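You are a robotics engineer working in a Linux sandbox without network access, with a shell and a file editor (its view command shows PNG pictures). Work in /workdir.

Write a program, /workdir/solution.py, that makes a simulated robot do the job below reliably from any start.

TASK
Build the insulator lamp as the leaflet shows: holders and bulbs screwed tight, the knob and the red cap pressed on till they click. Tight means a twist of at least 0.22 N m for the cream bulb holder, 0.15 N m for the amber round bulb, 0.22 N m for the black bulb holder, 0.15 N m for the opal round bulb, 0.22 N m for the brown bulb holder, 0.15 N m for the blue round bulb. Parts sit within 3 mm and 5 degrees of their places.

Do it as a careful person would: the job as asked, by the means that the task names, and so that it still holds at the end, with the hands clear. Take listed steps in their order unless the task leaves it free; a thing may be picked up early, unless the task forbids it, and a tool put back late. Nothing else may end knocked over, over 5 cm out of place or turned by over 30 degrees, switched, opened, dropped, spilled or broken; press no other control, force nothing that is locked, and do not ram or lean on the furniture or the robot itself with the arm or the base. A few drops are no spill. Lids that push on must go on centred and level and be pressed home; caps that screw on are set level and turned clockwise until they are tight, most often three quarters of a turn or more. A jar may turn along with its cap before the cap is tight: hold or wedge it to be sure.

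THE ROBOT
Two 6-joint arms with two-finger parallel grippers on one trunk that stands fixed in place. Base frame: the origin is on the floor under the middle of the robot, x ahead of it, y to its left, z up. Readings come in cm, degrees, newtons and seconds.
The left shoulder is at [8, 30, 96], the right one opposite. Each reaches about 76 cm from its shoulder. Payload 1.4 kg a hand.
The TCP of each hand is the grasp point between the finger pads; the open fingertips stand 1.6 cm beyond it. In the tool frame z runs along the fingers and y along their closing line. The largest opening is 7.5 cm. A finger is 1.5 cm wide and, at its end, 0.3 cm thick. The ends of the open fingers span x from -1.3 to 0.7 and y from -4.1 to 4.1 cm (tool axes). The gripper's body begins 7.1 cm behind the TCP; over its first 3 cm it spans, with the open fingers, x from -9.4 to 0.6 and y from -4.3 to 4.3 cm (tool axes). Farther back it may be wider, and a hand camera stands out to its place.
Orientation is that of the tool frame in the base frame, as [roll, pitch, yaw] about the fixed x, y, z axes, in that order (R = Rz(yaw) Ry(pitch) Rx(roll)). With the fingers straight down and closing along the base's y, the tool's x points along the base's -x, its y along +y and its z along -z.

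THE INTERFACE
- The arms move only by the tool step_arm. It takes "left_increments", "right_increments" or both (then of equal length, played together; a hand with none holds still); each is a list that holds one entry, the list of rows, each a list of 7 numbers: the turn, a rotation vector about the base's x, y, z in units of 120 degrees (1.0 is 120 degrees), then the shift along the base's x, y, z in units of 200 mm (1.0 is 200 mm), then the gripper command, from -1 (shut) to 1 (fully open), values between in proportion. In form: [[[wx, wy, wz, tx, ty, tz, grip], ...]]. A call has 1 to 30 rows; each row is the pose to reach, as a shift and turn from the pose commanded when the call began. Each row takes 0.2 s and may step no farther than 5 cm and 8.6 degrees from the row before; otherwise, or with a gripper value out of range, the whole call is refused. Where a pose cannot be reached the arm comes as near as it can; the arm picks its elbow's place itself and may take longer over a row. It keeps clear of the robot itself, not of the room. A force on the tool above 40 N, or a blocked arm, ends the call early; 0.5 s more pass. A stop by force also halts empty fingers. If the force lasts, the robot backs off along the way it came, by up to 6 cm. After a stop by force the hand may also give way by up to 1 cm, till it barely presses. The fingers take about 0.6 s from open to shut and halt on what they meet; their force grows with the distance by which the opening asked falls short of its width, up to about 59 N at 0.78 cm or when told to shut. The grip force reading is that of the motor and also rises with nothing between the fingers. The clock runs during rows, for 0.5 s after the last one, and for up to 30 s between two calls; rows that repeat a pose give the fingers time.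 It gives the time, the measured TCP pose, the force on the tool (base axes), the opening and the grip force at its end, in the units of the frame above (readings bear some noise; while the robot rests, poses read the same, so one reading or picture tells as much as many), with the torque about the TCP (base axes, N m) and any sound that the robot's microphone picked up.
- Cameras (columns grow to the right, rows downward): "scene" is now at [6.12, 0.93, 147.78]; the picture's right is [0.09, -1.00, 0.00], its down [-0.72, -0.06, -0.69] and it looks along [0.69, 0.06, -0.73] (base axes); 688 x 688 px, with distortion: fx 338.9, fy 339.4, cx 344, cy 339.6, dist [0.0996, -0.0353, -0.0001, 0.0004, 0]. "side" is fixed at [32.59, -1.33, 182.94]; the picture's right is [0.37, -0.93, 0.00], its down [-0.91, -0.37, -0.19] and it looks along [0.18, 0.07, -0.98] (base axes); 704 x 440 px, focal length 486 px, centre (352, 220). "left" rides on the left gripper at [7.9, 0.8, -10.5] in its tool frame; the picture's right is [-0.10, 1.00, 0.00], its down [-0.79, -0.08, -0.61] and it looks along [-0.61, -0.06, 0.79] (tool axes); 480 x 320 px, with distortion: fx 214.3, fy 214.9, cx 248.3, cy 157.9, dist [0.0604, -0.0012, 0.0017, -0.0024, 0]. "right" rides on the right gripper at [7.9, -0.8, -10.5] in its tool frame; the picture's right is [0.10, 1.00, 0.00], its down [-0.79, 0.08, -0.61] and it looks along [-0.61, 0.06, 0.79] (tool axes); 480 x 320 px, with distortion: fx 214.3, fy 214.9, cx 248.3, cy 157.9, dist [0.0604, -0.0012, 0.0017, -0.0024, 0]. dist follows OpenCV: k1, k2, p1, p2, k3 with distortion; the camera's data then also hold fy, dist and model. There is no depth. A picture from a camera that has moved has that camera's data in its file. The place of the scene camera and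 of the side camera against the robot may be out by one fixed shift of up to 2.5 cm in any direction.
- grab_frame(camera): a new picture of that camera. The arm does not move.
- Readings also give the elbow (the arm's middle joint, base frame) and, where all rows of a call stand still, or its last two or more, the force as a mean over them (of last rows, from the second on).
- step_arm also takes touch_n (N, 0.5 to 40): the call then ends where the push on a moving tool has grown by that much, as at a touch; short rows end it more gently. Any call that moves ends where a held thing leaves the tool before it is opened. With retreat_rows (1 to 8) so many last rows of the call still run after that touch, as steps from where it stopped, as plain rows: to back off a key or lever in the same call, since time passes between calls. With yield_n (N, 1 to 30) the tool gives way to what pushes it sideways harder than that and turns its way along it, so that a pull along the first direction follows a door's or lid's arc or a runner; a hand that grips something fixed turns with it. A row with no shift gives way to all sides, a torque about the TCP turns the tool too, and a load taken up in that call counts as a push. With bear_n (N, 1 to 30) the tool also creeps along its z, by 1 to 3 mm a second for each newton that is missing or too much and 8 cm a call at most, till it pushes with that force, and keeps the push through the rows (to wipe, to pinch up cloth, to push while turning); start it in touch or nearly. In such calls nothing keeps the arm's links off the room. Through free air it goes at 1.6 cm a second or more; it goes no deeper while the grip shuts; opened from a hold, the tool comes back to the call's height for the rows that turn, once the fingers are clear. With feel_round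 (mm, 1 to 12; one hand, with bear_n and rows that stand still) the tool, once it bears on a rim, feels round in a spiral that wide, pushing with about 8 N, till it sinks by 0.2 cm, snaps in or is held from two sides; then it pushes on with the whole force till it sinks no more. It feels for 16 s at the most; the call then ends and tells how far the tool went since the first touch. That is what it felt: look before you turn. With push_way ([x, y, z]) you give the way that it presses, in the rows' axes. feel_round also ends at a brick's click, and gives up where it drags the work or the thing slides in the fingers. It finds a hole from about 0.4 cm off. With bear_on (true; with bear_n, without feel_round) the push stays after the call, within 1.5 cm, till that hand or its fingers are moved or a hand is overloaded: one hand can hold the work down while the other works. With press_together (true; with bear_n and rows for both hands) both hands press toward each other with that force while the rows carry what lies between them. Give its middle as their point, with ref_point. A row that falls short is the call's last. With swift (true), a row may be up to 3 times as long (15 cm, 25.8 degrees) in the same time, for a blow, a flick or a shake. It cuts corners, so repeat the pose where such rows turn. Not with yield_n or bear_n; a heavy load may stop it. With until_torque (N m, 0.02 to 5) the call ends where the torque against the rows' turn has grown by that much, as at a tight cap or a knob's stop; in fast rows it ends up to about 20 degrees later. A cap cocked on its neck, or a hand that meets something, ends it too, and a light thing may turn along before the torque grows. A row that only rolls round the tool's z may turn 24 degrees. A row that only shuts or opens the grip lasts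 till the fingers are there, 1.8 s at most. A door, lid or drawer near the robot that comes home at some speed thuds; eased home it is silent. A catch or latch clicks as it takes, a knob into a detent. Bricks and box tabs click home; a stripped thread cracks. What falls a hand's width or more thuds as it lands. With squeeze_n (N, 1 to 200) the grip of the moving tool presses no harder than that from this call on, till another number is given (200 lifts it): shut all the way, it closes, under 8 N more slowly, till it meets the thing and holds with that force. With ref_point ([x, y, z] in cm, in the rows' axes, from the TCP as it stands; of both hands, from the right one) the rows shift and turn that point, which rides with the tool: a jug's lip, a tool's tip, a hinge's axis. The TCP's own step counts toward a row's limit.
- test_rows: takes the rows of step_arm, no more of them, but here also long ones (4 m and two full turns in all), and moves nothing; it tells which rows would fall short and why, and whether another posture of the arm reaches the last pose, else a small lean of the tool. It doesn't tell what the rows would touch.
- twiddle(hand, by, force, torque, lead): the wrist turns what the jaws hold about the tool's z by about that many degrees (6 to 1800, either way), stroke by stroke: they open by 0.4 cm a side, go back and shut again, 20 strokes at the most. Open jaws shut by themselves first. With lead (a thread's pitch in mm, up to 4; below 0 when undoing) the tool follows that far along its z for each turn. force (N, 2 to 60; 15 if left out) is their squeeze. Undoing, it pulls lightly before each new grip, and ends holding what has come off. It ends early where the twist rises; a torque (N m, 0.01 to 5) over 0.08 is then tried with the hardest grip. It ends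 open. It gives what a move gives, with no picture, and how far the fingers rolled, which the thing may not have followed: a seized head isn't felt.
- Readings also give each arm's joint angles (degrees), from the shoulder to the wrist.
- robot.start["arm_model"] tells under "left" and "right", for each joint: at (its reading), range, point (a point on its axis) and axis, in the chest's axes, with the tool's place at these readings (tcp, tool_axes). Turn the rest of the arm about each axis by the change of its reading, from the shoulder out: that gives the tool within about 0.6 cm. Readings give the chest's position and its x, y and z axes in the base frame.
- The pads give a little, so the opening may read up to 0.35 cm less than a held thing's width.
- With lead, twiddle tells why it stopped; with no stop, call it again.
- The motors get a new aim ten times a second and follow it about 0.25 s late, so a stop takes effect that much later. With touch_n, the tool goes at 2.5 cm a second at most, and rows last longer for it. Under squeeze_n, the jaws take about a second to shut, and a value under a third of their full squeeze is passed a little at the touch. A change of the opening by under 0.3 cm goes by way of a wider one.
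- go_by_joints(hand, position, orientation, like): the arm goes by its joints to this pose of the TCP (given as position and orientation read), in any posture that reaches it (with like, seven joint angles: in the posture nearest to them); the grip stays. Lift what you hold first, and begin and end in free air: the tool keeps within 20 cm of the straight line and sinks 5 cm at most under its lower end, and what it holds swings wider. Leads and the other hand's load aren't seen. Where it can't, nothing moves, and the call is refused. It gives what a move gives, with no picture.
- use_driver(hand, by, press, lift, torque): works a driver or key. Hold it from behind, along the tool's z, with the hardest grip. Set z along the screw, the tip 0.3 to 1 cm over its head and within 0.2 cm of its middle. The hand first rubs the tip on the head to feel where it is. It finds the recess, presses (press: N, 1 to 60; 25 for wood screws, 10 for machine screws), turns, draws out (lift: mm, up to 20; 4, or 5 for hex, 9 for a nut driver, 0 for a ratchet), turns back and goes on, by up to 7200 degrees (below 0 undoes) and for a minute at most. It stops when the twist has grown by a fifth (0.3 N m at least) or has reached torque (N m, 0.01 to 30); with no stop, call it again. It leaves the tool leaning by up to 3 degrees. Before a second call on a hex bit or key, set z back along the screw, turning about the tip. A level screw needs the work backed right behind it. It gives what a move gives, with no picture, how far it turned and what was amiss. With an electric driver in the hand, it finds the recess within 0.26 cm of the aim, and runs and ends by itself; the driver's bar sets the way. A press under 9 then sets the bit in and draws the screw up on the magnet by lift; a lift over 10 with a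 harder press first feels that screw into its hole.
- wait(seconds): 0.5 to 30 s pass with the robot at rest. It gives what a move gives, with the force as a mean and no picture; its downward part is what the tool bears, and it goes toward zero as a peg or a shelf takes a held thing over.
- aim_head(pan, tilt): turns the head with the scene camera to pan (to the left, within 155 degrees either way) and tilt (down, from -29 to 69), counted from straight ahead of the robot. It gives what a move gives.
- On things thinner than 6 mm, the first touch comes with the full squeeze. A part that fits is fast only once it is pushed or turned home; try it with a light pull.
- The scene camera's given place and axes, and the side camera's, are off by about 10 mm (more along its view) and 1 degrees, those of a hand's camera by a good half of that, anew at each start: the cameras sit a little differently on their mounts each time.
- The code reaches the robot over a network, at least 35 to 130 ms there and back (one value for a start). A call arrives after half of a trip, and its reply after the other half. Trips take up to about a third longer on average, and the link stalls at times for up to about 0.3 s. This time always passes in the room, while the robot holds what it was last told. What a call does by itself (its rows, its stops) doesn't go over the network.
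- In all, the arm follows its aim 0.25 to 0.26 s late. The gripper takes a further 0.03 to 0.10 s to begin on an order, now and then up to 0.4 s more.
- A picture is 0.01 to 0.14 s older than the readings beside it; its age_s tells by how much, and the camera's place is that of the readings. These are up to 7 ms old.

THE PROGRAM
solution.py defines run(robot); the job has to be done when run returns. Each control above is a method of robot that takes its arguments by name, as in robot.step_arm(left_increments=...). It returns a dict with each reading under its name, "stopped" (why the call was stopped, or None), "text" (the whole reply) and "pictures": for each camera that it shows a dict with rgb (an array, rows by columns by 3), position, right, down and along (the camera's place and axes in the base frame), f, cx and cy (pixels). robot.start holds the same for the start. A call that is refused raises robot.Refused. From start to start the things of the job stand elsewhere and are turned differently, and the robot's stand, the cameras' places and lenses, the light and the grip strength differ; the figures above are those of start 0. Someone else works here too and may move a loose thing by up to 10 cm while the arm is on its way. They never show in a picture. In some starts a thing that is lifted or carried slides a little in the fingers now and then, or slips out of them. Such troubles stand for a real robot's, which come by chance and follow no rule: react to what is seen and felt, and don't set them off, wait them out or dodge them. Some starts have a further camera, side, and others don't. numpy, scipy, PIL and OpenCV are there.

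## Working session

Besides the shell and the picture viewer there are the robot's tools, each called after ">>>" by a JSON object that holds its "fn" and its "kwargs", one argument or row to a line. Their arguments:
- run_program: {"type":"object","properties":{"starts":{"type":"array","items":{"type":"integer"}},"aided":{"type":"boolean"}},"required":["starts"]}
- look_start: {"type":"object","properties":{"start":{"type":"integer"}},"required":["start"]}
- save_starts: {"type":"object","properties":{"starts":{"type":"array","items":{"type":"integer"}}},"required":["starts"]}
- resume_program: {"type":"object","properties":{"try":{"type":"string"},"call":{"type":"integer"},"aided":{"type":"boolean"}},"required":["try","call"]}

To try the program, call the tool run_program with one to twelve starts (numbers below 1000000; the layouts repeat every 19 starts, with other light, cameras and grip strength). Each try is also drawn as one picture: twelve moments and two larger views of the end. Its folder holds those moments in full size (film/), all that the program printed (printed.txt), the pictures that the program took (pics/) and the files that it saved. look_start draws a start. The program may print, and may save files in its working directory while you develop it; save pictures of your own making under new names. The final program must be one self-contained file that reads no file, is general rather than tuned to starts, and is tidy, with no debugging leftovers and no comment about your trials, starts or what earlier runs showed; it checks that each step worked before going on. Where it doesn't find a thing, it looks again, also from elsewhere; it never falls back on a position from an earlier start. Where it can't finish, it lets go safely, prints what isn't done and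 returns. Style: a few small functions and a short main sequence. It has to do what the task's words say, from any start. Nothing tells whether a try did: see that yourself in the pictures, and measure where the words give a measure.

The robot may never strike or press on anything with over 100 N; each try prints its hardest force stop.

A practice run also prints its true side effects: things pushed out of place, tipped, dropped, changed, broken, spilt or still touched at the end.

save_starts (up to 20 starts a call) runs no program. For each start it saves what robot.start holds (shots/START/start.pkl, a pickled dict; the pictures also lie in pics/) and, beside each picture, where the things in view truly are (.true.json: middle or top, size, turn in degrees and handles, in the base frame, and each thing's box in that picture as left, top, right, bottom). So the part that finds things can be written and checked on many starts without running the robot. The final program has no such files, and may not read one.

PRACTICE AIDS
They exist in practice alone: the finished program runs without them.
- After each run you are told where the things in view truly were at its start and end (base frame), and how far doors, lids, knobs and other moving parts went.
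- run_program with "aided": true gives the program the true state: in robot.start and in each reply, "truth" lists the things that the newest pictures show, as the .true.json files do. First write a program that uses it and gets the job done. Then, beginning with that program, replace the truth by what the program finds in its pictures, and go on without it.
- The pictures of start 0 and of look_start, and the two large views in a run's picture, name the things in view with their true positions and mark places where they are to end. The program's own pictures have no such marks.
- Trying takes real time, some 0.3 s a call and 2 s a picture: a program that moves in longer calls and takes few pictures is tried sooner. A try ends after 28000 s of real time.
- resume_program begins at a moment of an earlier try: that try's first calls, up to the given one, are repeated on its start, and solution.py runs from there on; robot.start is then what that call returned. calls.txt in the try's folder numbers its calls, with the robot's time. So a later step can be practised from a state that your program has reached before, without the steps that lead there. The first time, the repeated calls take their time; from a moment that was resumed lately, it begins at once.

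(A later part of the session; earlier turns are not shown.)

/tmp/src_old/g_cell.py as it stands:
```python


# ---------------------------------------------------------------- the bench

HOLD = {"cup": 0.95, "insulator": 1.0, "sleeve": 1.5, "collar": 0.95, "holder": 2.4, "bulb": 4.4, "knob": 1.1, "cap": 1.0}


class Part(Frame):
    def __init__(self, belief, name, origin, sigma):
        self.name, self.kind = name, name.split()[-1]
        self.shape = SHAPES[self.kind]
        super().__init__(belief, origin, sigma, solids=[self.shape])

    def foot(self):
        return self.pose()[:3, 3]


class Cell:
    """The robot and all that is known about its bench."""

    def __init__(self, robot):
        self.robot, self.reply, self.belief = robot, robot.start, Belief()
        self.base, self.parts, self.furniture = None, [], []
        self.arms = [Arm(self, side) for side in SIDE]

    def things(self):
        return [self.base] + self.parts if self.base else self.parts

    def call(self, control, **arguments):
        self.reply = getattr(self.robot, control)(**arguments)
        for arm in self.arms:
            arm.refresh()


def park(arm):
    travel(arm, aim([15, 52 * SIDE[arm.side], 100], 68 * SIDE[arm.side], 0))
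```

```bash
cd /workdir && cat src/e_plan.py src/g_cell.py
```

```text
# ---------------------------------------------------------------- room for the hands

def cloud(corners, spacing):
    """Points on all lines between the corners of a solid."""
    corners = np.array(corners, float)
    points = np.vstack([np.linspace(a, b, int(norm(a - b) / spacing) + 2) for a in corners for b in corners])
    return points[np.unique(np.rint(points / spacing), axis=0, return_index=True)[1]]


def balls(points, radius):
    return np.c_[points, np.full(len(points), radius)]


FINGER = balls(np.vstack([FINGER_CORNERS, cloud(FINGER_CORNERS, 1.0)]), 0)
PALM = np.vstack([
    balls(cloud([(x, y, z) for x in (-8.6, -0.2) for y in (-3.7, 3.7) for z in (-7.9, -9.5)], 1.7), 1.0),
    balls([(-4.4, 0, -12), (-4.4, 0, -16)], 4.2),
    balls([(2.5, 0, -11), (5.5, 0, -11.5), (8.4, -0.8, -11.2), (8.4, 0.8, -11.2)], 1.7)])
OWN_BODY = [0, 0, 1, 0, 16.5, 41, 2, 88.5]
SIGHT = np.linspace((7.9, 0, -10.5), (1.8, 0, -1.8), 6)
BERTH = {"bulb": 0.7, "holder": 0.3}


def hand_balls(opening):
    one = FINGER + [0, opening / 2, 0, 0]
    return np.vstack([one, one * [1, -1, 1, 1], PALM])


def footprint(T, solid, berth=0.0):
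    """An upright rounded box round a solid at T: x, y, its heading's cosine and sine, half sizes, rounding and top."""
    centre, axis = apply(T, solid.centre), T[:3, 2]
    if isinstance(solid, Block):
        return [*centre[:2], *T[:2, 0], *solid.half[:2], 0, centre[2] + solid.half[2]]
    lean = norm(axis[:2])
    return [*centre[:2], *unit(axis[:2] + 1e-6), lean * solid.height / 2, 0, solid.radius + berth,
            centre[2] + abs(axis[2]) * solid.height / 2 + lean * solid.radius + berth / 2]


class Room:
    """The things that an arm has to keep clear of, now or once some steps are built."""

    def __init__(self, cell, *leave_out, built=()):
        boxes = [OWN_BODY] + [footprint(seat_of(cell, step), SHAPES[kind_of(step.name)]) for step in built]
        for thing in [cell.base, cell.rack] + cell.parts:
            berth = BERTH.get(thing.kind, 0) if thing.stands() and not thing.parent else 0
            boxes += [footprint(thing.pose(), solid, berth) for solid in thing.solids if thing not in leave_out]
        self.boxes, self.bench = np.array(boxes), cell.bench

    def gaps(self, spheres):
        """The least gap between these spheres and each thing, the table and what leans at its back."""
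        x, y, z, radius = spheres.T
        boxes = self.boxes[self.boxes[:, 7] > (z - radius).min() - 3]
        cx, cy, c, s, a, b, rounding, top = boxes.T[..., None]
        along, across = abs((x - cx) * c + (y - cy) * s) - a, abs((y - cy) * c - (x - cx) * s) - b
        aside = np.hypot(np.maximum(along, 0), np.maximum(across, 0)) + np.minimum(np.maximum(along, across), 0) - rounding
        back = np.maximum(self.bench.at(self.bench.to_back, spheres[:, :3]) + 0.25 * np.maximum(z - TABLE - 8, 0), z - TABLE - 30)
        return np.r_[(np.maximum(aside, z - top) - radius).min(1), (z - radius).min() - TABLE, (back - radius).min()]

    def arm_gaps(self, arm, tool, joints, hand):
        """The gaps round an arm with the spheres hand on its tool."""
        heading, upper, elbow = joints[:3] * DEG
        lengths = np.linspace(0, FOREARM, 6)
        out, up = (UPPER_ARM * f(upper) + lengths * f(upper + elbow) for f in (np.sin, np.cos))
        forearm = shoulder(arm.side) + np.c_[np.outer(out + 2, [np.cos(heading), np.sin(heading)]), up]
        return self.gaps(np.vstack([np.c_[apply(tool, hand[:, :3]), hand[:, 3]], balls(forearm, 4.2)]))

    def costs(self, arm, tools, opening, lift, only_least=False):
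        """How awkward it is to come down to each of these poses; infinite if it is out of reach or touches something."""
        joints = arm.wrist.joints_for(np.array([tools, raised(tools, lift)]))
        spare, slant = np.minimum(joints - LOWEST, HIGHEST - joints).min(axis=(0, 2)), abs(tools[:, 2, 1])
        strain = 3 * np.exp(-np.maximum(spare, 0) / 6) + norm(joints[0, :, 4:], axis=1) / 200 + 2 * slant
        for T in arm.shunned:
            strain += 3 * np.exp(-np.square(norm((tools - T)[:, :3] @ [0, 0, -12, 1], axis=1) / 6))
        costs, hand = np.full(len(tools), np.inf), hand_balls(opening)
        for k in sorted(np.nonzero((spare > 1) & (slant < 0.5))[0], key=strain.__getitem__):
            if only_least and strain[k] > costs.min() - 0.05:
                break
            gaps = self.arm_gaps(arm, raised(tools[k], 0.5), joints[0, k], hand)
            if gaps.min() > 0.3:
                blind = self.gaps(balls(apply(raised(tools[k], lift - 4), SIGHT), 0.4)).min() < 0
                costs[k] = strain[k] + 4 * np.exp(-np.square(gaps / 0.9)).sum() + 2 * blind
        return costs


def travel(arm, target):
    """Takes the arm to a pose, over all that is in the way; the other arm makes room first."""
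    if arm.cell.busy not in (None, arm):
        park(arm.cell.busy)
    arm.cell.busy = arm
    room, hand = Room(arm.cell, arm.held), hand_balls(max(arm.opening, arm.reading("width")))
    if arm.held:
        rim = Round.SPOKES[::6] * arm.held.shape.radius
        hand = np.vstack([hand, balls(apply(arm.held.origin, np.vstack([rim, rim + Z * arm.held.shape.height, [0, 0, 0]])), 0)])

    def gap(path):
        return min(room.arm_gaps(arm, arm.wrist.frames_for(joints)[-1], joints, hand).min()
                   for a, b in zip(path, path[1:]) for joints in np.linspace(a, b, int(abs(b - a).max() / 2.5) + 2))

    def via(T, height, inward):
        way = (shoulder(arm.side) - T[:3, 3]) * [1, 1, 0]
        shift = unit(way) * np.clip(norm(way) - 32, 0, inward) + Z * max(height - T[2, 3], 0)
        return np.clip(arm.wrist.joints_for(pose(shift) @ T), LOWEST, HIGHEST)

    start, end = arm.wrist.joints, arm.wrist.joints_for(target)
    wanted = min(2.5, 0.8 * gap([start, start]), 0.8 * gap([end, end]))
    best = -np.inf, None
    for height, inward in [(0, 0), (12, 0), (16, 0), (20, 0), (16, 8), (24, 0), (22, 8), (29, 0), (28, 8), (34, 5), (34, 15)]:
        path = [start, via(arm.pose(), TABLE + height, inward), via(target, TABLE + height, inward), end]
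        best = max(best, (min(gap(path), gap(path[1:3]) - (height > 0)), path), key=lambda each: each[0])
        if best[0] >= wanted:
            break
    if best[0] < wanted: log('  tight travel %.1f of %.1f' % (best[0], wanted)) #D
    arm.run(best[1][1:], ease=4)


def home(side):
    return aim([15, 52 * SIDE[side], 100], 68 * SIDE[side], 0)


def park(arm):
    travel(arm, home(arm.side))
    arm.cell.busy = None


# ---------------------------------------------------------------- choosing holds

# Heights above a part's foot at which the pads may take it, the better one first.
HOLDS = {"cup": [0.95], "insulator": [1.0, 2.8], "sleeve": [1.5, 2.4], "collar": [0.95], "holder": [2.6, 4.3],
         "bulb": [4.7, 5.6], "knob": [1.1], "cap": [1.0]}
SCREWED = {"holder": 1620, "bulb": 860}
PRESSED = ("cap", "knob")
PAD = np.array([0.2, 0, 1.0])
HOVER = 6
SPINS = np.array([pose(turn=-Z * angle) for angle in range(0, 360, 5)])
Hold = namedtuple("Hold", "cost arm grip")


def grips(kind, tilts=range(-130, 230, 5)):
    """Poses of the tool against a part, each with what it costs to depart from the usual one."""
    return [(aim(Z * height, 0, tilt) @ pose(-PAD), abs(tilt - 30) / 60 + np.clip(tilt - 40, 0, 40) / 20 / height + 0.4 * k)
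            for k, height in enumerate(HOLDS[kind]) for tilt in tilts]


def opening_for(part, play=0.6):
    return 2 * (part.shape.radius + play)


def best_hold(room, arm, part, at, grip, lift=HOVER, sweep=0):
    """The best way round for a grip on a part that is at a pose and is to be turned clockwise by sweep."""
    tools = at @ SPINS @ grip
    if tools[:, 2, 2].min() > -0.1 or (tools[:, 2, :3] @ PALM[:, :3].T + tools[:, 2, 3:] - PALM[:, 3]).min(1).max() < TABLE - 0.2:
        return Hold(np.inf, arm, grip)
    costs = room.costs(arm, tools, opening_for(part), lift, only_least=not sweep)
    costs = np.mean([np.roll(costs, -k) for k in range(sweep // 5 + 1)], axis=0)
    return Hold(costs.min(), arm, SPINS[costs.argmin()] @ grip)


def seat_of(cell, step):
    return cell.base.pose() @ pose(PEGS[step.peg].at + Z * step.seat)


def entry_of(step):
    """How far above its seat a part meets its peg."""
    return 2.8 if kind_of(step.name) == "bulb" else PEGS[step.peg].height - step.seat


def seat_hold(room, arm, part, step, grip):
    return best_hold(room, arm, part, seat_of(arm.cell, step), grip, entry_of(step) + 3, 40 * (part.kind in SCREWED))


def free_spots(cell, origin, margin, most):
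    """Poses on the bare table with room all round, the nearest to origin first."""
    bench = cell.bench
    spots = CELLS[::2, ::2][bench.distance_to(~bench.bare)[::2, ::2] > margin]
    chosen = []
    for spot in spots[np.argsort(norm(spots - origin, axis=1))]:
        if len(chosen) < most and spot[0] > 26 and all(norm(spot - other) > 5 for other in chosen) and cell.free(spot, margin):
            chosen.append(spot)
    return [pose(spot) for spot in chosen]


def upright_rests(cell, part):
    """Where a part can be stood for a while: a bulb in the rack, all others on the table within reach of both hands."""
    if part.kind == "bulb":
        return [cell.rack.pose() @ pose(hole.at) for hole in HOLES if cell.rack.seen]
    return free_spots(cell, [32, 0, TABLE], 4, 8) + [spot for side in SIDE for spot in free_spots(cell, shoulder(side) + 28 * X, 4, 2)]


def lying_rests(cell, part):
    return [spot @ stance for side in SIDE for spot in free_spots(cell, shoulder(side) + 32 * X, 6, 2) for stance in lying(part.kind, 45)]


class Ways:
    """All ways of holding a part, with either arm, and what each of them costs at a place."""

    def __init__(self, cell, part, room):
        self.cell, self.part, self.room = cell, part, room
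        self.ways = [(arm, grip) for arm in cell.arms for grip, _ in grips(part.kind)]
        self.extra = np.array([extra for _ in cell.arms for _, extra in grips(part.kind)])

    def hold(self, k, at):
        arm, grip = self.ways[k]
        return best_hold(self.room, arm, self.part, at, grip)

    def costs_at(self, at):
        return np.array([self.hold(k, at).cost for k in range(len(self.ways))])

    def costs_on(self, step):
        return np.array([seat_hold(self.room, arm, self.part, step, grip).cost for arm, grip in self.ways]) + self.extra


def plan_fetch(cell, step, part, by_way_of_table=False):
    """The cost and the hold for picking a part up, and where it must be put down to change hands or grips, if at all."""
    ways = Ways(cell, part, Room(cell, part))
    fetch, place = ways.costs_at(part.pose()) + ways.extra / 3, ways.costs_on(step)
    onward, rests = place + 1000 * by_way_of_table, [None] * len(place)
    for rest in upright_rests(cell, part) + ([] if part.stands() else lying_rests(cell, part)):
        if (fetch + onward).min() > fetch.min() + place.min() + (3.5 if rest[2, 2] > 0.9 else 12):
            there = ways.costs_at(rest)
            leaning = np.minimum(np.roll(there, 3), np.roll(there, -3)) + (3 if rest[2, 2] > 0.9 and part.kind != "bulb" else np.inf)
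            via = np.minimum(there, leaning) + 2 + (there + np.minimum(onward, place)).min()
            rests = [rest if new < old else kept for new, old, kept in zip(via, onward, rests)]
            onward = np.minimum(onward, via)
    k = (fetch + onward).argmin()
    return (fetch + onward)[k], ways.hold(k, part.pose()), rests[k]


def cost_later(cell, step, part):
    """What it will cost to pick a part up when the steps before this one are built."""
    built, to_come = STEPS[:STEPS.index(step)], [each.name for each in STEPS[STEPS.index(step):]]
    gone = [other for other in cell.parts if other.name not in to_come or other.parent]
    return Ways(cell, part, Room(cell, part, *gone, built=built)).costs_at(part.pose()).min()


def plan_stroke(cell, part):
    """The hold from which a part on its peg can be turned far and safely, and that angle."""
    room, best = Room(cell, part), (np.inf, None, 0)
    for arm in cell.arms:
        for grip, extra in grips(part.kind, range(10, 81, 10)):
            costs = room.costs(arm, part.pose() @ SPINS @ grip, opening_for(part), 3)
            for sweep in range(30, 151, 10):
                window = np.array([np.roll(costs, -k) for k in range(sweep // 5 + 1)])
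                totals = window.mean(0) + 0.3 * window.max(0) + 250 / sweep + extra / 2 + 0.2 * (arm is not cell.busy)
                if totals.min() < best[0]:
                    best = totals.min(), Hold(totals.min(), arm, SPINS[totals.argmin()] @ grip), sweep
    return best[1:]


# ---------------------------------------------------------------- the bench

class Cell:
    """The robot and all that is known about its bench."""

    def __init__(self, robot):
        self.robot, self.reply, self.belief = robot, robot.start, Belief()
        self.base, self.rack = Thing(self.belief, "base", BASE), Thing(self.belief, "rack", RACK)
        self.parts = [Thing(self.belief, step.name, [SHAPES[kind_of(step.name)]]) for step in STEPS]
        self.arms = [Arm(self, side) for side in SIDE]
        self.head = self.bench = self.busy = None
        self.clicked, self.phantoms = False, []

    def things(self):
        return [thing for thing in [self.base, self.rack] + self.parts if thing.seen]

    def call(self, control, **arguments):
        try:
            self.reply = getattr(self.robot, control)(**arguments)
        except self.robot.Refused as refusal:
            raise Trouble(refusal) from None
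        for arm in self.arms:
            arm.refresh()
        sounds = re.findall("snap|click|pop", str(self.reply.get("heard")))
        if sounds:
            self.clicked = sounds[-1] != "pop"
        return self.reply["stopped"]

    def free(self, point, margin):
        """Whether nothing that is known stands within this margin of a point on the table."""
        point = point * [1, 1, 0] + Z * (TABLE + 1)
        return all(thing.shape.distance(apply(inv(thing.pose()), point)) > margin for thing in self.things())

    def drop(self, part):
        """Gives up a loose part that is not where it was thought to be; that place is less credible from now on."""
        log('  drop', part.name, part.foot()) #D
        self.phantoms.append((part.name, part.pose()))
        part.lose()

    def doubt(self, view):
        """Gives up the loose parts that a picture should show and does not."""
        for part, fit in view.fits.items():
            if part in self.parts and not part.parent and fit.share > 0.75 and lacks(view, part):
                log('  doubt', part.name, part.foot(), '%.2f %.2f' % (fit.quality, merit(view, part.name, fit))) #D
                part.lose()
                view.things.remove(part)

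    def search(self, view):
        """Looks in a picture for the parts that are missing."""
        def allowed(point, slack):
            return self.bench.at(self.bench.off_top, point) <= 1 + slack and (slack or self.free(point, 0.7))

        def credible(sighting):
            errors = sum(name == sighting.name and norm((T - sighting.pose)[:3, 2:]) < 1 for name, T in self.phantoms)
            return sighting.worth > 0.38 + 0.1 * errors

        missing = [part for part in self.parts if not part.seen]
        kinds = {(part.name, part.lost): part for part in missing}
        found = [each for part in kinds.values() for each in sightings(view, part, allowed) if credible(each)]
        if found:
            assign(view, missing, found)
        for part in missing: log('  found' if part.seen else '  missing', part.name, part.foot(), part.pose()[:3, 2], part.seen and tr(self, part)) #D

    def glance(self):
        """Takes stock with the head camera."""
        if self.busy:
            park(self.busy)
        picture = self.robot.grab_frame(camera="scene")["pictures"]["scene"]
        self.head = self.head or Camera(self.belief, camera_pose(picture), [1.6, 1.6, 1.8, 0.8, 0.8, 0.8])
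        view = View(picture, self.head, self.things())
        view.balance(CELLS[self.bench.bare] if self.bench else CELLS[26:50, 36:96].reshape(-1, 3))
        view.track_all([thing for thing in self.things() if not thing.parent])
        for thing, find in ((self.base, find_base), (self.rack, find_rack)):
            if thing not in view.fits or view.fits[thing].quality < 0.45:
                quality, T = best_fit(view, thing, find(view), spread(0.7, 0.7, 0, 0, 0, 3))
                log('  find', thing.name, quality, T is not None and T[:2, 3]) #D
                if quality > 0.42:
                    view.enter(thing, T)
        self.bench = self.bench or Bench(view)
        self.doubt(view)
        self.search(view)
        self.bench = Bench(view)
        return view


# Where a hand looks from: its heading from the shoulder, distance, height, turn and tilt.
LOOKOUTS = [(-25, 30, 22, 0, 0), (5, 32, 20, -35, 10), (-50, 36, 20, 35, 15), (-25, 40, 21, 0, 35), (0, 26, 19, 10, -12), (-60, 32, 19, -10, -5)]


def look_round(arm):
    """Looks over the bench from several sides, which also calibrates the arm."""
    for heading, distance, height, turn, tilt in LOOKOUTS:
        heading, turn = SIDE[arm.side] * np.array([heading, turn])
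        point = apply(pose([*shoulder(arm.side)[:2], TABLE + height], Z * heading), X * distance)
        travel(arm, aim(point, heading + turn, tilt))
        view = arm.look()
        arm.cell.doubt(view)
        arm.cell.search(view)
        log('lookout', len(view.fits), '%.2f' % np.mean([f.quality for f in view.fits.values()] + [.7])) #D


def survey(cell):
    for arm in cell.arms:
        arm.run([arm.wrist.joints_for(home(arm.side))])
    cell.call("aim_head", pan=0, tilt=56)
    cell.glance()
    for arm in cell.arms[::-1]:
        look_round(arm)
```

```bash
cd /workdir && cat src/h_hand.py src/m_main.py src/z_dev.py
```

```text
# ---------------------------------------------------------------- picking up and setting down

def pad_height(part):
    return Z * apply(inv(part.origin), PAD)[2]


def slack(part, slide, pivot):
    """The covariance of a held part that may have slid and pivoted between the pads."""
    pads = adjoint(pose(pad_height(part)))
    return pads @ spread(slide / 1.6, slide / 3, slide, pivot / 3, pivot, 0) @ pads.T


def upright(arm, foot):
    """The pose of the tool that stands the held part upright at foot."""
    T = arm.held.pose()
    return pose(foot, unit(np.cross(T[:3, 2], Z)) * np.arccos(min(T[2, 2], 1)) / DEG) @ pose(-T[:3, 3]) @ arm.pose()


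def see_held(arm):
    """Looks, and finds out how the held part now sits in the fingers; gives the view and whether the part shows."""
    part, view = arm.held, arm.look()
    o = part.origin #D
    part.loosen(slack(part, 0.015, 0.3))
    fit = view.track(part)
    quality = better = fit.quality if fit else 0
    if quality < 0.63:
        pivots = [0] if quality > 0.55 else [0, -14, 14, -28, 28, -45, 45, -65, 65]
        better, T = best_fit(view, part, [part.pose() @ turned(pose(), pad_height(part), Y * a) for a in pivots], slack(part, 0.4, 6))
    if better > max(quality + 0.11, 0.45):
        part.attach(arm.wrist, inv(arm.pose()) @ T, slack(part, 0.2, 4))
        view.track(part)
        log('  SLID') #D
    dev_held(arm, view, o, quality, better) #D
    return view, max(quality, better) > 0.35


def close_on(arm, part, grip):
    """Comes to a grip on a part that is close by, and shuts the fingers on it."""
    arm.settle(part.pose() @ grip, 0.15)
    view = arm.look()
    if lacks(view, part):
        dev_look(arm, view, part) #D
        raise Trouble(f"the {part.name} is not between the fingers")
    arm.settle(part.pose() @ grip, 0.15)
    miss = (part.pose() @ grip - arm.pose())[:3, 3]
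    log('  at', miss, part in view.fits and '%.2f' % view.fits[part].quality, state(arm)) #D
    if norm(miss) > 0.5:
        raise Trouble(f"the hand does not get to the {part.name}")
    if abs(arm.jaws(0) - 2 * part.shape.radius + 0.1) > 0.4:
        raise Trouble(f"the fingers did not shut on the {part.name}")


def reach_for(hold, part):
    """Comes down over a part, after making sure that it and its neighbours are still where they were."""
    arm, cell = hold.arm, hold.arm.cell
    arm.opening = opening_for(part)
    travel(arm, raised(part.pose() @ hold.grip, HOVER))
    (part.parent or part).loosen(sliding((part.parent or part).pose(), 0.3, 1 if part.stands() else 6))
    view = arm.look()
    dev_look(arm, view, part) #D
    gone = [other for other in cell.parts if not other.parent and norm(other.foot() - part.foot()) < 10 and lacks(view, other)]
    for other in gone:
        cell.drop(other)
        view.things.remove(other)
    if gone or not shows(view, part):
        cell.search(view)
        raise Trouble(f"the {(gone + [part])[0].name} is not where it was")
    goal = part.pose() @ hold.grip
    if Room(cell, part).arm_gaps(arm, raised(goal, 0.5), arm.wrist.joints_for(goal), hand_balls(arm.opening)).min() < 0.1:
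        raise Trouble(f"there is too little room round the {part.name}")
    arm.follow(raised(goal, HOVER - 1), raised(goal, 3), step=1.5)
    arm.follow(raised(goal, 2.5), raised(goal, 1), step=1)
    arm.follow(goal, step=0.7)


def pick(hold, part):
    arm = hold.arm
    log('PICK', part.name, arm.side, part.foot(), 'cost %.2f' % hold.cost, tilt_yaw(part.pose() @ hold.grip)) #D
    arm.shunned.append(part.pose() @ hold.grip)
    reach_for(hold, part)
    close_on(arm, part, hold.grip)
    arm.shunned.pop()
    seen = inv(arm.pose()) @ part.pose()
    axis = unit(seen[:3, 2] * [1, 0, 1])
    origin = pose(seen[:3, 3] * [1, 0, 1], Y * np.arctan2(axis[0], axis[2]) / DEG)
    part.attach(arm.wrist, origin, spread(*[0] * 6), keep=(1, 0, 1, 0, 1, 0))
    part.loosen(slack(part, 0.08, 2))
    arm.held = part
    arm.follow(raised(arm.pose(), HOVER))
    dev_lifted(arm) #D
    if not see_held(arm)[1]:
        raise Trouble(f"the {part.name} does not show in the fingers")


def let_go(arm, parent, origin, noise):
    """Opens the fingers; the part is then taken to be at origin on its parent."""
    part = arm.held
    arm.relax()
    arm.held = None
    part.attach(parent, origin, noise, keep=(parent is None,) * 2 + (0,) * 4)
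    arm.jaws(opening_for(part, 0.5))


def withdraw(arm, part):
    """Lifts the open hand off a part, and checks that the part stays."""
    arm.follow(raised(arm.pose(), HOVER))
    view = arm.look()
    dev_look(arm, view, part) #D
    if lacks(view, part):
        raise Trouble(f"the {part.name} did not stay where it was put")


def place_for(arm, wanted):
    """Where and with what pose of the tool to put the held part down: as wanted if that can be, leaning if it must."""
    part, cell = arm.held, arm.cell
    room, leans = Room(cell, part), [0] if part.kind == "bulb" else [0, 7, -7, 15, -15, 20, -20]
    for rests in ([] if wanted is None else [wanted], upright_rests(cell, part), lying_rests(cell, part)):
        options = [(best_hold(room, arm, part, rest, resting(part.kind, lean) @ inv(part.origin)), abs(lean), rest)
                   for rest in rests for lean in (leans if rest[2, 2] > 0.9 else [0])]
        if any(hold.cost < np.inf for hold, _, _ in options):
            hold, lean, rest = min(options, key=lambda each: each[0].cost + each[1] / 5)
            log('SET DOWN', part.name, rest[:3, 3], rest[:3, 2], 'cost %.2f' % hold.cost, lean, rest is wanted, tilt_yaw(rest @ hold.grip)) #D
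            return rest, rest @ hold.grip
    raise Trouble(f"there is no place to put the {part.name}")


def set_down(arm, wanted=None):
    """Puts the held part down to rest."""
    part, (rest, tool) = arm.held, place_for(arm, wanted)
    place = tool @ part.origin
    travel(arm, raised(tool, HOVER))
    for height in (3.5, 0.5):
        see_held(arm)
        arm.follow(raised(place, height) @ inv(part.origin), step=1.2)
    for _ in range(3):
        above = part.foot()[2] - place[2, 3]
        if above > 0.05:
            arm.strain[:] = 0
            arm.follow(raised(arm.pose(), -min(above + 0.1, 0.6)), step=0.3)
    log('  down', part.foot(), part.pose()[:3, 2], arm.strain, state(arm)) #D
    arm.strain[:] = 0
    rest = pose((part.foot() - place[:3, 3]) * [1, 1, 0]) @ rest
    let_go(arm, None, rest, sliding(rest, 0.2, 3))
    withdraw(arm, part)


# ---------------------------------------------------------------- fitting parts

# How far above its seat a part stops until it is pressed or screwed.
CATCH = {"holder": 0.45, "bulb": 0.9, "cap": 0.3, "knob": 0.4}
TWIST = 0.45
# Where a peg is felt for, away from the shoulder and across; a part that misses it skids away from the shoulder.
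PROBES = [(-0.15, 0), (-0.35, 0), (-0.2, 0.22), (-0.2, -0.22), (0.15, 0), (-0.6, 0),
          (-0.4, 0.4), (-0.4, -0.4), (0, 0.42), (0, -0.42), (0.4, 0.12), (0.4, -0.12)]


def height_on(cell, step, part):
    return part.foot()[2] - seat_of(cell, step)[2, 3]


def line_up(arm, step):
    """Brings the held part upright just over its peg, by sight."""
    cell = arm.cell
    cell.base.loosen(sliding(cell.base.pose(), 0.1, 0.3))
    for height in (1.1, 0.4):
        view, shown = see_held(arm)
        lamp = [fit.quality for thing, fit in view.fits.items() if cell.base in (thing, thing.parent)]
        if not shown or not lamp or np.mean(lamp) < 0.42:
            raise Trouble(f"the {'base' if shown else arm.held.name} is not where it was")
        over = seat_of(cell, step)[:3, 3] + Z * (entry_of(step) + height)
        arm.follow(upright(arm, over), step=0.8)
    for _ in range(3):
        if norm((arm.held.foot() - over)[:2]) > 0.1:
            arm.follow(upright(arm, over))
    log('  lined up', arm.held.foot() - over, state(arm)) #D
    arm.strain[:] = 0


def wiggle(arm, foot, radius, by_way_of=()):
    """Sends the held part to foot; with a radius it goes round a circle there, pushing down lightly."""
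    circle = [foot + radius * spoke for spoke in Round.SPOKES[::6]] if radius else []
    joints = arm.wrist.joints_for(np.array([upright(arm, point) for point in [*by_way_of, *circle, foot]]))
    joints[len(by_way_of):] += arm.give(-1.5 * Z, foot) * bool(radius)
    arm.send([chain(arm.side, each)[-1] for each in joints], firm=True)


def slide_down(arm, step, spot, outward):
    """Lowers the held part from spot, wiggling it ever wider where it catches; tells whether it went down its peg."""
    part, entry, catch = arm.held, entry_of(step), CATCH.get(arm.held.kind, 0)
    wiggle(arm, spot + Z * (entry - 0.55), 0.2, [np.r_[part.foot()[:2], spot[2] + entry + 0.7]] + [spot + Z * (entry + h) for h in (0.7, 0.35, 0)])
    height, radius = entry, 0.2
    while radius < 0.9:
        before, height = height, height_on(arm.cell, step, part)
        log('    sink', part.foot() - seat_of(arm.cell, step)[:3, 3], 'out %.2f r %.1f' % ((part.foot() - spot) @ outward, radius), arm.reading('force'), part.pose()[:2, 2] / DEG) #D
        if height < catch + 0.3:
            return norm((part.foot() - seat_of(arm.cell, step)[:3, 3])[:2]) < 0.85
        if height < entry - 0.5:
            spot = np.r_[part.foot()[:2], spot[2]]
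        elif (part.foot() - spot) @ outward > 0.3 + 0.2 * (height < entry - 0.25):
            return False
        radius = 0 if height < before - 0.3 else radius + 0.15
        wiggle(arm, spot + Z * max(height - (0.7 if height > entry - 1.2 else 2.5), catch - 0.1), radius)
    return False


def sink(arm, step):
    """Feels for the peg round where it is seen and lowers the held part on it; tells whether it is down."""
    seat = seat_of(arm.cell, step)[:3, 3]
    outward = unit((seat - shoulder(arm.side)) * [1, 1, 0])
    for out, across in PROBES:
        log('   probe', out, across) #D
        if slide_down(arm, step, seat + out * outward + across * np.cross(Z, outward), outward):
            see_held(arm)
            return arm.cell.clicked or arm.held.pose()[2, 2] > 0.97 and height_on(arm.cell, step, arm.held) < CATCH.get(arm.held.kind, 0) + 0.8
        if height_on(arm.cell, step, arm.held) < entry_of(step) - 1:
            break
    return False


def holds_fast(arm):
    """Whether the held part resists a light pull."""
    arm.relax()
    before = arm.pose()[2, 3]
    arm.follow(raised(arm.pose(), 1.1), step=0.6)
    log('  pull', arm.pose()[2, 3] - before, state(arm)) #D
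    return arm.pose()[2, 3] < before + 0.6


def press_home(arm, step):
    """Presses ever harder, straight down the peg, until the part clicks."""
    part, spot = arm.held, arm.held.foot()
    for _ in range(9):
        over = np.r_[spot[:2], part.foot()[2]]
        if arm.cell.clicked or norm(part.foot() - over) > 0.5 or norm(arm.reading("force")) > 27:
            break
        arm.run([arm.wrist.joints_for(between(arm.pose(), upright(arm, over), 0.7)) + arm.give(-2.5 * Z, part.foot())], 0.4)
        log('    press', part.foot() - seat_of(arm.cell, step)[:3, 3], part.pose()[:2, 2] / DEG, arm.strain, state(arm)) #D
    arm.relax(keep=0.15)
    log('    relaxed', state(arm)) #D
    return arm.cell.clicked


def swing(arm, part, angle, sinking=0.0, **options):
    """Swings the hand about a part's upright axis; tells how far it went and whether a twist stopped it."""
    start, shares = arm.pose(), np.linspace(0, 1, int(abs(angle) / 4) + 2)[1:]
    tools = np.array([raised(turned(start, part.foot(), Z * angle * share), -sinking * share) for share in shares])
    stopped = arm.run(arm.wrist.joints_for(tools), **options)
    return rotvec(arm.pose() @ inv(start))[2], stopped


def start_thread(arm, step):
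    arm.follow(raised(arm.pose(), -0.5))
    swing(arm, arm.held, -40, step=1)
    log('  started', arm.held.foot() - seat_of(arm.cell, step)[:3, 3], state(arm)) #D
    return holds_fast(arm)


def on_peg(step, left):
    """The pose on the base of a part that is left so far above its seat, and its covariance."""
    return pose(PEGS[step.peg].at + Z * (step.seat + left)), spread(0.05, 0.05, 0.1, 0.3, 0.3, 0)


def landed_on(arm, step, part):
    """Looks whether a part that has slipped out of the fingers has come down on its peg."""
    arm.relax()
    arm.jaws(opening_for(part, 0.5))
    arm.follow(raised(arm.pose(), max(TABLE + BASE_TOP + step.seat + entry_of(step) + 5 - arm.pose()[2, 3], 2)))
    part.attach(arm.cell.base, *on_peg(step, CATCH.get(part.kind, 0)))
    part.seen = True
    view = arm.look()
    dev_look(arm, view, part) #D
    if not shows(view, part):
        part.lose()
    elif part.kind not in PRESSED or arm.cell.clicked:
        part.step = step


def fit_on(arm, step):
    """Puts the held part on its peg. Gives up, with the part in the hand, if this grip cannot do it."""
    cell, part = arm.cell, arm.held
    fasten = start_thread if part.kind in SCREWED else press_home if part.kind in PRESSED else None
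    for _ in range(2):
        hold = seat_hold(Room(cell, part), arm, part, step, inv(part.origin))
        log('FIT', step, 'cost %.2f' % hold.cost, tilt_yaw(seat_of(cell, step) @ hold.grip)) #D
        if hold.cost == np.inf:
            break
        travel(arm, raised(seat_of(cell, step) @ hold.grip, entry_of(step) + 2.5))
        cell.clicked = False
        try:
            line_up(arm, step)
            if sink(arm, step) and (not fasten or fasten(arm, step)):
                let_go(arm, cell.base, *on_peg(step, CATCH[part.kind] if part.kind in SCREWED else 0))
                part.step = step if cell.clicked or part.kind not in PRESSED else None
                withdraw(arm, part)
                return True
        except Trouble:
            if not part.seen:
                landed_on(arm, step, part)
            raise
        arm.relax()
        arm.follow(raised(arm.pose(), max(entry_of(step) + 2 - height_on(cell, step, part), 0)), step=1)
        see_held(arm)
    return False


def tighten(cell, part):
    """Screws a part down, stroke by stroke, until two strokes in a row end at the twist."""
    hold, sweep = plan_stroke(cell, part)
    if not hold:
        raise Trouble(f"no hand can turn the {part.name}")
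    log('TIGHTEN', part.name, hold.arm.side, 'cost %.2f' % hold.cost, sweep, tilt_yaw(part.pose() @ hold.grip)) #D
    arm, lead, total, stopped = hold.arm, CATCH[part.kind] / SCREWED[part.kind], 0, False
    reach_for(hold, part)
    while total < 1.7 * SCREWED[part.kind]:
        close_on(arm, part, hold.grip)
        arm.strain[:] = 0
        sinking = np.clip(height_on(cell, part.step, part), 0, lead * sweep)
        (angle, stopped), stopped_before = swing(arm, part, -sweep, sinking, until_torque=TWIST), stopped
        log('  stroke %.0f total %.0f height %.2f' % (angle, total - angle, height_on(cell, part.step, part)), stopped, arm.strain, state(arm)) #D
        part.correct(np.r_[Z * sinking * angle / sweep, 0, 0, 0])
        part.loosen(spread(0, 0, 0.03, 0, 0, 0))
        cell.base.loosen(sliding(cell.base.pose(), 0.03, 0.2))
        arm.relax()
        arm.jaws(opening_for(part, 0.5))
        total -= angle
        if stopped and stopped_before and angle > -35:
            return withdraw(arm, part)
        swing(arm, part, rotvec(part.pose() @ hold.grip @ inv(arm.pose()))[2])
    raise Trouble(f"the {part.name} does not get tight")


# ---------------------------------------------------------------- the job

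ATTEMPTS = 8


def loose_parts(cell, name):
    """The parts of this name that are not yet home; they are looked for, from ever more sides, if none is known."""
    for look in [cell.glance] + [lambda arm=arm: look_round(arm) for arm in cell.arms] + [None]:
        parts = [part for part in cell.parts if part.name == name and not part.step]
        if any(part.seen for part in parts) and cell.base.seen:
            return [part for part in parts if part.seen]
        if not look:
            raise Trouble(f"the {name if cell.base.seen else 'base'} is nowhere to be seen")
        for part in parts:
            part.lost = True
        look()


def clear_the_way(cell, step):
    """Brings forward the parts that the growing lamp would put out of reach."""
    last_steps = {later.name: later for later in STEPS[STEPS.index(step) + 1:]}
    for part in cell.parts:
        if part.name in last_steps and part.seen and not part.parent and norm(part.foot() - cell.base.foot()) < 26:
            later = cost_later(cell, last_steps[part.name], part)
            if later > 6:
                cost, hold, rest = plan_fetch(cell, last_steps[part.name], part, by_way_of_table=True)
                log('  endangered', part.name, part.foot(), '%.1f now %.1f of %.1f' % (later, hold.cost, cost)) #D
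                if rest is not None and hold.cost < min(later - 2, 12):
                    pick(hold, part)
                    set_down(hold.arm, rest)


def mount(cell, step):
    """Gets the part of a step onto its peg, by way of the table where one grip cannot do it."""
    for _ in range(6):
        plans = [(*plan_fetch(cell, step, part), part) for part in loose_parts(cell, step.name)]
        cost, hold, rest, part = min(plans, key=lambda plan: plan[0])
        if cost == np.inf:
            raise Trouble(f"no hand can fetch the {step.name}")
        pick(hold, part)
        if rest is not None or not fit_on(hold.arm, step):
            set_down(hold.arm, rest)
        if part.step:
            return part
    raise Trouble(f"the {step.name} does not go on")


def clear_hands(cell):
    """Puts down or lets go of what the hand at work has, and parks it."""
    arm = cell.busy
    if arm:
        if not arm.held:
            arm.jaws(max(arm.opening, arm.reading("width") + 1))
        arm.follow(raised(arm.pose(), np.clip(TABLE + 20 - arm.pose()[2, 3], 0, 12)))
        if arm.held:
            set_down(arm)
        park(arm)


def do_step(cell, step):
    """Does one step of the leaflet; after a trouble it takes stock and goes on from what it finds."""
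    for attempt in range(ATTEMPTS):
        try:
            if attempt or not all(part.seen for part in cell.parts):
                clear_hands(cell)
                cell.glance()
            if not attempt:
                clear_the_way(cell, step)
            part = next((part for part in cell.parts if part.step == step), None) or mount(cell, step)
            if part.kind in SCREWED:
                tighten(cell, part)
            return True
        except Trouble as trouble:
            print(f"{step.name}: {trouble}")
            log('TROUBLE', step.name, trouble) #D
    return False


# ---- DEV harness
import pickle, time, os, glob, traceback
np.set_printoptions(precision=2,suppress=True,linewidth=200)
_LOG=open('dbg.txt','w'); _TRACE=open('trace.pkl','wb')
def log(*a):
    _LOG.write(' '.join(map(str,a))+'\n'); _LOG.flush()
class Spy:
    def __init__(s,robot): s.r=robot; s.start=robot.start; s.Refused=robot.Refused; s.n=0; s.truth=robot.start.get('truth'); s.pics=0
    def __getattr__(s,k):
        f=getattr(s.r,k)
        def g(**kw):
            r=f(**kw); s.n+=1
            pickle.dump((s.n,k,kw,{a:b for a,b in r.items() if a not in('pictures','text','truth','arm_model')},k=='grab_frame' and camera_pose(r['pictures'][kw['camera']])),_TRACE); _TRACE.flush()
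            if k=='grab_frame':
                s.truth=r.get('truth'); s.pic=r['pictures'][kw['camera']]; s.pics+=1
            else:
                ex=[l for l in r['text'].split('\n') if l.strip() and not l.startswith(('stops so far','clock','left_','right_','chest','head','left joints','right joints')) and 'torque grew' not in l]
                if ex: log(f'   #{s.n} >',' / '.join(ex)[:300])
            return r
        return g
def state(arm):
    return f"#{arm.cell.robot.n} t{arm.cell.reply['clock']:.0f} F{arm.reading('force')} T{arm.reading('wrist_torque')} w{arm.reading('width')} g{arm.reading('gripper_force')}"
def short(n): return n.replace(' bulb holder',' holder').replace(' round','').replace('oak lamp ','')
def truth_of(cell,name,near):
    c=[t for t in cell.robot.truth or [] if short(t['name'])==name]
    return min(c,key=lambda t:norm(np.array(t['centre'])-near)) if c else None
def tr(cell,part):
    t=truth_of(cell,part.name,part.foot()); b=truth_of(cell,'base',part.foot())
    if not t: return ''
    e=apply(part.pose(),part.shape.centre)-t['centre']
    return f"err{e} tilt {t['tilt']} z {t['foot_top_z'][0]}"+(f" base err{cell.base.foot()[:2]-b['centre'][:2]}" if b else '')
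def tilt_yaw(T): v=T[:3,1]; yaw=np.degrees(np.arctan2(-v[0],v[1])); return 'tilt %.0f yaw %.0f'%(np.degrees(np.arctan2(T[:2,2]@[np.cos(yaw*DEG),np.sin(yaw*DEG)],-T[2,2])),yaw)
def snap(view,name,s=2):
    im=cv2.resize(np.clip(view.rgb,0,255).astype(np.uint8),None,fx=s,fy=s,interpolation=cv2.INTER_CUBIC)
    for t in view.things:
        m,sp,sh=view.outline(t,t.pose())
        for u,v in (view.project(apply(inv(view.camera.pose())@t.pose(),m))+.5)*s-.5: cv2.circle(im,(int(round(u)),int(round(v))),0,(255,0,255),-1)
    cv2.imwrite(name+'.jpg',im[:,:,::-1])
def qs(view): return ' '.join('%s%.0f'%(t.name[0]+t.kind[0],f.quality*100) for t,f in view.fits.items() if t.parent or t.name=='base')+' n%d'%len(view.fits)
def dev_held(arm,view,o,q,better):
    part=arm.held; d=inv(o)@part.origin; cell=arm.cell; snap(view,f'v{cell.robot.n}')
    log(f'  held #{cell.robot.n} q %.2f/%.2f'%(q,better),'moved',d[:3,3],rotvec(d)[:2],'axis',part.pose()[:2,2]/DEG,tr(cell,part),qs(view))
def dev_look(arm,view,part):
    cell=arm.cell; snap(view,f'v{cell.robot.n}'); f=view.fits.get(part)
    log(f'  look #{cell.robot.n}',f and 'q %.2f m %.2f s %.2f'%(f.quality,merit(view,part.name,f),f.share),part.origin[:3,3],tr(cell,part),qs(view))
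DROP={}; STEP=[0]
def dev_lifted(arm):
    if DROP.pop(STEP[0],None) is not None:
        log('DEV DROP',arm.held.name); o=arm.opening; arm.opening=7.5; arm.cell.call('step_arm',**{arm.side+'_increments':[[[0,0,0,0,0,0,1.0]]]}); arm.cell.call('wait',seconds=1); arm.jaws(0)
CLASSES=('Cell','Arm','Thing','Frame','Camera','Wrist','Belief','Round','Block','Bench','Step')
def checkpoint(cell,name):
    robot=cell.robot; cell.robot=None; rep=cell.reply; cell.reply={k:v for k,v in rep.items() if k!='pictures'}
    class P(pickle.Pickler):
        def persistent_id(s,o):
            return o.__name__ if isinstance(o,type) and globals().get(o.__name__) is o and o.__name__ in CLASSES else None
    with open(f'ck_{name}_{robot.n}.pkl','wb') as f: P(f).dump((robot.n,cell))
    cell.robot=robot; cell.reply=rep; log('CHECKPOINT',name,'call',robot.n,'clock',rep['clock'])
def restore(robot,path):
    class U(pickle.Unpickler):
        def persistent_load(s,n): return globals()[n]
    robot.n,cell=U(open(path,'rb')).load(); cell.robot=robot; log('restored',cell.reply['clock'],robot.start.get('clock')); return cell
def dev_run(robot,steps,ck=None):
    pickle.dump({k:v for k,v in robot.start.items()},open('start.pkl','wb')); robot=Spy(robot); t0=time.time()
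    try:
        if ck: cell=restore(robot,ck)
        else: cell=Cell(robot); survey(cell); log(cell.arms[0].wrist.errors[:6],cell.arms[1].wrist.errors[:6])
        for k in steps:
            STEP[0]=k; log('======',k,STEPS[k],'real %.0f'%(time.time()-t0)); checkpoint(cell,k)
            if not do_step(cell,STEPS[k]): print('FAILED',k); log('FAILED',k); break
        checkpoint(cell,'end'); clear_hands(cell); snap(cell.glance(),'end'); log('END',cell.reply['clock'],'real %.0f'%(time.time()-t0))
    except Exception: log(traceback.format_exc()); print('CRASH')
```

```bash
cd /workdir && cat dev/u19.py dev/fake.py dev/ed.py dev/cl.py dev/r.py mk.sh; ls runs
```

```text
"offline plan check of all layouts from ck_0 checkpoints"
import os; os.environ['OMP_NUM_THREADS']='1'; os.environ['OPENBLAS_NUM_THREADS']='1'
import sys,glob,time,pickle,numpy as np; sys.path.insert(0,'/workdir/dev'); import rp
G=rp.load('/workdir/solution.py'); ns=G.ns; Z=G.Z; norm=np.linalg.norm
class R: n=0; start={}; truth=None
def get(st):
    fs=glob.glob(f'/workdir/runs/*_start{st}/ck_0_*.pkl')+glob.glob(f'/workdir/runs/cks/ck_{st}_*.pkl')
    if not fs:
        S,L=pickle.load(open(f'/workdir/runs/010_start{st}/log.pkl','rb')); r=R(); r.start=S; r.wait=lambda **k:dict(S,stopped=None); cell=G.Cell(r)
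        for l in L:
            r.grab_frame=lambda camera:dict(pictures={camera:l['pic']})
            if l['cam']=='scene': cell.glance()
            else: v=cell.arms[l['cam']=='right'].look(); cell.doubt(v); cell.search(v)
        os.makedirs('/workdir/runs/cks',exist_ok=True); os.chdir('/workdir/runs/cks'); CK(cell,st); os.chdir('/tmp/fk'); return cell
    cell=G.restore(R(),fs[-1]); cell.phantoms=[]
    for p in cell.parts: p.lost=False; p.solids=[G.SHAPES[p.kind]]; p.shape=p.solids[0]
    return cell
_n={}; exec(compile(open('/workdir/solution.py').read(),'s','exec'),_n); import types; CK=types.FunctionType(_n['checkpoint'].__code__,ns)
OUT=[]
def ty(T): return G.tilt_yaw(T).split()[1]
def pick(hold,part):
    OUT.append(f"{part.kind[:3]} {hold.arm.side[0].upper()}{ty(part.pose()@hold.grip)}:{hold.cost:.1f}"+(str(part.foot()[:2].round()) if hold.cost>4 else '')); hold.arm.held=part; part.was=part.pose()
    T=np.linalg.inv(hold.grip); ax=G.unit(T[:3,2]*[1,0,1]); part.parent=hold.arm.wrist; part.origin=G.pose(T[:3,3]*[1,0,1],G.Y*np.degrees(np.arctan2(ax[0],ax[2])))
def set_down(arm,wanted=None):
    part=arm.held; rest,tool=G.place_for(arm,wanted); OUT[-1]+='>%s%s'%(rest[:2,3].round(),'' if rest[2,2]>.9 else 'L'); part.parent=None; part.origin=rest; arm.held=None
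def fit_on(arm,step):
    part=arm.held; h=G.seat_hold(G.Room(arm.cell,part),arm,part,step,np.linalg.inv(part.origin)); OUT[-1]+='=%.1f'%h.cost
    if h.cost==np.inf: return False
    part.parent=arm.cell.base; part.origin=G.on_peg(step,0)[0]; part.step=step; arm.held=None; return True
def tighten(cell,part):
    h,sw=G.plan_stroke(cell,part); OUT[-1]+=f"({h.arm.side[0].upper()}{ty(part.pose()@h.grip)},{sw},{h.cost:.1f})" if h else '(NONE)'
ns.update(pick=pick,set_down=set_down,fit_on=fit_on,tighten=tighten,clear_hands=lambda c:0,look_round=lambda a:0,ATTEMPTS=1)
if __name__=='__main__':
  for st in map(int,sys.argv[1:]):
    cell=get(st); cell.glance=lambda:0; OUT.clear(); t=time.time()
    for step in G.STEPS:
        if not G.do_step(cell,step): OUT.append('FAILED '+step.name)
    print(st,st%19,cell.base.foot()[:2].round(),' | '.join(OUT),'%.0fs'%(time.time()-t),flush=True)
"kinematic stand-in with oracle perception: catches crashes before a real try"
import sys,os,pickle,json,glob,numpy as np,time
os.makedirs('/tmp/fk',exist_ok=True); os.chdir('/tmp/fk')
ns={'__name__':'sol'}; exec(compile(open('/workdir/solution.py').read(),'solution.py','exec'),ns)
from scipy.spatial.transform import Rotation
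G=type('G',(),{'__getattr__':lambda s,k:ns[k]})(); CELL=[]; ORACLE=[]
_init=G.Cell.__init__
def init(s,r): CELL.append(s); _init(s,r)
G.Cell.__init__=init
_fit,_merit=G.View.fit,G.merit
def fit(s,thing,T,cov):
    if not ORACLE: return _fit(s,thing,T,cov)
    return G.Fit(np.zeros(6),np.zeros((6,6)),np.zeros(6),.8,.9,100,np.full((30,2),100.))
G.View.fit=fit; ns['merit']=lambda v,n,f:.8 if ORACLE else _merit(v,n,f); ns['snap']=lambda *a:0
class Fake:
    class Refused(Exception): pass
    def __init__(s,st):
        s.start,s.L=pickle.load(open(f'/workdir/runs/010_start{st}/log.pkl','rb')); s.r=dict(s.start); s.turn=0
        s.T={h:G.pose(s.r[h+'_position'],Rotation.from_euler('xyz',s.r[h+'_orientation'],degrees=True).as_rotvec(degrees=True)) for h in ('left','right')}
        s.M={h:np.linalg.inv(s.T[h])@G.camera_pose(s.start['pictures'][h]) for h in s.T}
    def step_arm(s,**kw):
        r=dict(s.r); r['text']=''; r['stopped']=None; caller=[f.name for f in G.traceback.extract_stack()]
        for arm in CELL[0].arms:
            h=arm.side
            if h+'_increments' in kw:
                rows=np.array(kw[h+'_increments'][0]); assert len(rows)<=30; prev=s.T[h]; json.dumps(kw)
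                for w in rows:
                    T=G.pose((0,0,0),w[:3]*120)@s.T[h]; T[:3,3]=s.T[h][:3,3]+w[3:6]*20
                    assert np.linalg.norm((T-prev)[:3,3])<=5 and np.linalg.norm(G.rotvec(T@np.linalg.inv(prev)))<=8.6 and abs(w[6])<=1; prev=T
                if 'press_home' in caller or 'holds_fast' in caller: T=s.T[h]; r['heard']='snap'
                if 'until_torque' in kw:
                    s.turn+=1
                    if s.turn%5 in(4,0): T=s.T[h]; r['stopped']='the torque grew'
                s.T[h]=T; r[h+'_position']=T[:3,3].tolist(); r[h+'_orientation']=Rotation.from_matrix(T[:3,:3]).as_euler('xyz',degrees=True).tolist(); r['clock']+=.2*len(rows)+.5
                near=min(CELL[0].parts,key=lambda p:np.linalg.norm(G.apply(p.pose(),p.shape.centre)-arm.pose()[:3,3]))
                r[h+'_width']=(w[6]+1)*3.75 or 2*(arm.held or near).shape.radius
        s.r=r; return r
    def wait(s,**kw): return s.step_arm()
    aim_head=test_rows=wait
    def grab_frame(s,camera):
        p=dict(s.L[0]['pic'])
        if camera in s.T:
            ORACLE[:]=[1]; p=dict(s.L[1]['pic']); C=s.T[camera]@s.M[camera]; p.update(position=C[:3,3],right=C[:3,0],down=C[:3,1],along=C[:3,2],rgb=p['rgb']*0+100)
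        return dict(pictures={camera:p})
t=time.time(); G.run(Fake(int(sys.argv[1]))); print('real',time.time()-t)
import re
def sub(path,a,b):
    path='/workdir/src/'+path; s=open(path).read(); assert s.count(a)==1,(path,s.count(a),a); open(path,'w').write(s.replace(a,b))
def func(path,name,new):
    "replace a top-level function or a method"
    path='/workdir/src/'+path; s=open(path).read(); m=re.search(r'^( *)def '+name+r'\(.*?\n(?=\n*(?:\1def |\1@|[^\s]|\Z))',s,re.S|re.M); assert m,name
    ind=m[1]; lines=s[m.start():].split('\n'); k=1
    while k<len(lines) and (not lines[k].strip() or lines[k].startswith(ind+' ')): k+=1
    while not lines[k-1].strip(): k-=1
    open(path,'w').write(s[:m.start()]+new.strip('\n')+'\n'+'\n'.join(lines[k:]))
"compact log: cl.py run_dir [from_step to_step]"
import sys,re
L=open(sys.argv[1]+'/dbg.txt').read().split('\n'); a,b=(int(sys.argv[2]),int(sys.argv[3])) if len(sys.argv)>3 else (0,99)
k=-1; out=''; held=None; sink=None; st=[]
def sq(s): return re.sub(r'\s+',' ',s).replace('[ ','[').replace(' ]',']')
for l in L:
    if l.startswith('======'): k=int(l.split()[1])
    if not a<=k<=b: continue
    if not l.startswith('  stroke') and not l.startswith('  at') and st: out+='\n   strokes '+' '.join(st); st=[]
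    if l.startswith('CHECK'): m=l.split(); out+=f'\n== {m[1]} #{m[3]} t{float(m[5]):.0f}'
    elif l.startswith(('PICK','TIGHTEN','SET')): out+='\n '+sq(l)
    elif l.startswith('FIT'): out+='\n  FIT '+sq(l.split(')')[1])
    elif l.startswith('  held'): held=l
    elif l.startswith('  lined'):
        m=re.search(r'#(\d+) q (\S+).*?(err(\[.*?\]) tilt (\d+).*base err(\[.*?\]))?[^\[\]]*$',held)
        import numpy as np
        m2=re.search(r'err\[(.*?)\] tilt (\d+).*base err\[(.*?)\]',held)
        out+=f' #{m[1]} q{m[2][:4]}'
        if m2: out+=' rel%s t%s'%(np.round(np.array(m2[1].split(),float)[:2]-np.array(m2[3].split(),float),2),m2[2])
    elif l.startswith('    sink'): sink=l
    elif l.startswith('  stroke'): m=l.split(); st.append(m[1][1:]+('!' if m[6]=='True' else ''))
    elif l.startswith(('TROUBLE','FAILED','END','   #','  SLID','  tight','  doubt','  find','  pull','Traceback')) or 'Error' in l: out+=' | '+sq(l)[:110]
    if sink and not l.startswith('    sink'): out+=' '+sq(sink.split(']')[0])+']'; sink=None
print(out)
ATTEMPTS=4
def run(robot): dev_run(robot,range(11))
#!/bin/bash
cd /workdir; cat src/[a-y]_*.py src/z_dev.py "$@" > solution.py; python -m py_compile solution.py
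002_start0
003_start9
004_start0
005_start12
005_start17
005_start2
006_start17
007_start17
008_start17
009_start17
010_start19
010_start20
010_start21
010_start22
010_start23
010_start24
010_start25
010_start26
010_start27
010_start28
011_start21
011_start22
012_start21
012_start22
012_start23
013_start21
013_start22
013_start23
013_start25
014_start29
014_start30
014_start31
014_start32
014_start33
014_start34
014_start35
014_start36
014_start37
014_start38
cks
sol013.py
sol014.py
```

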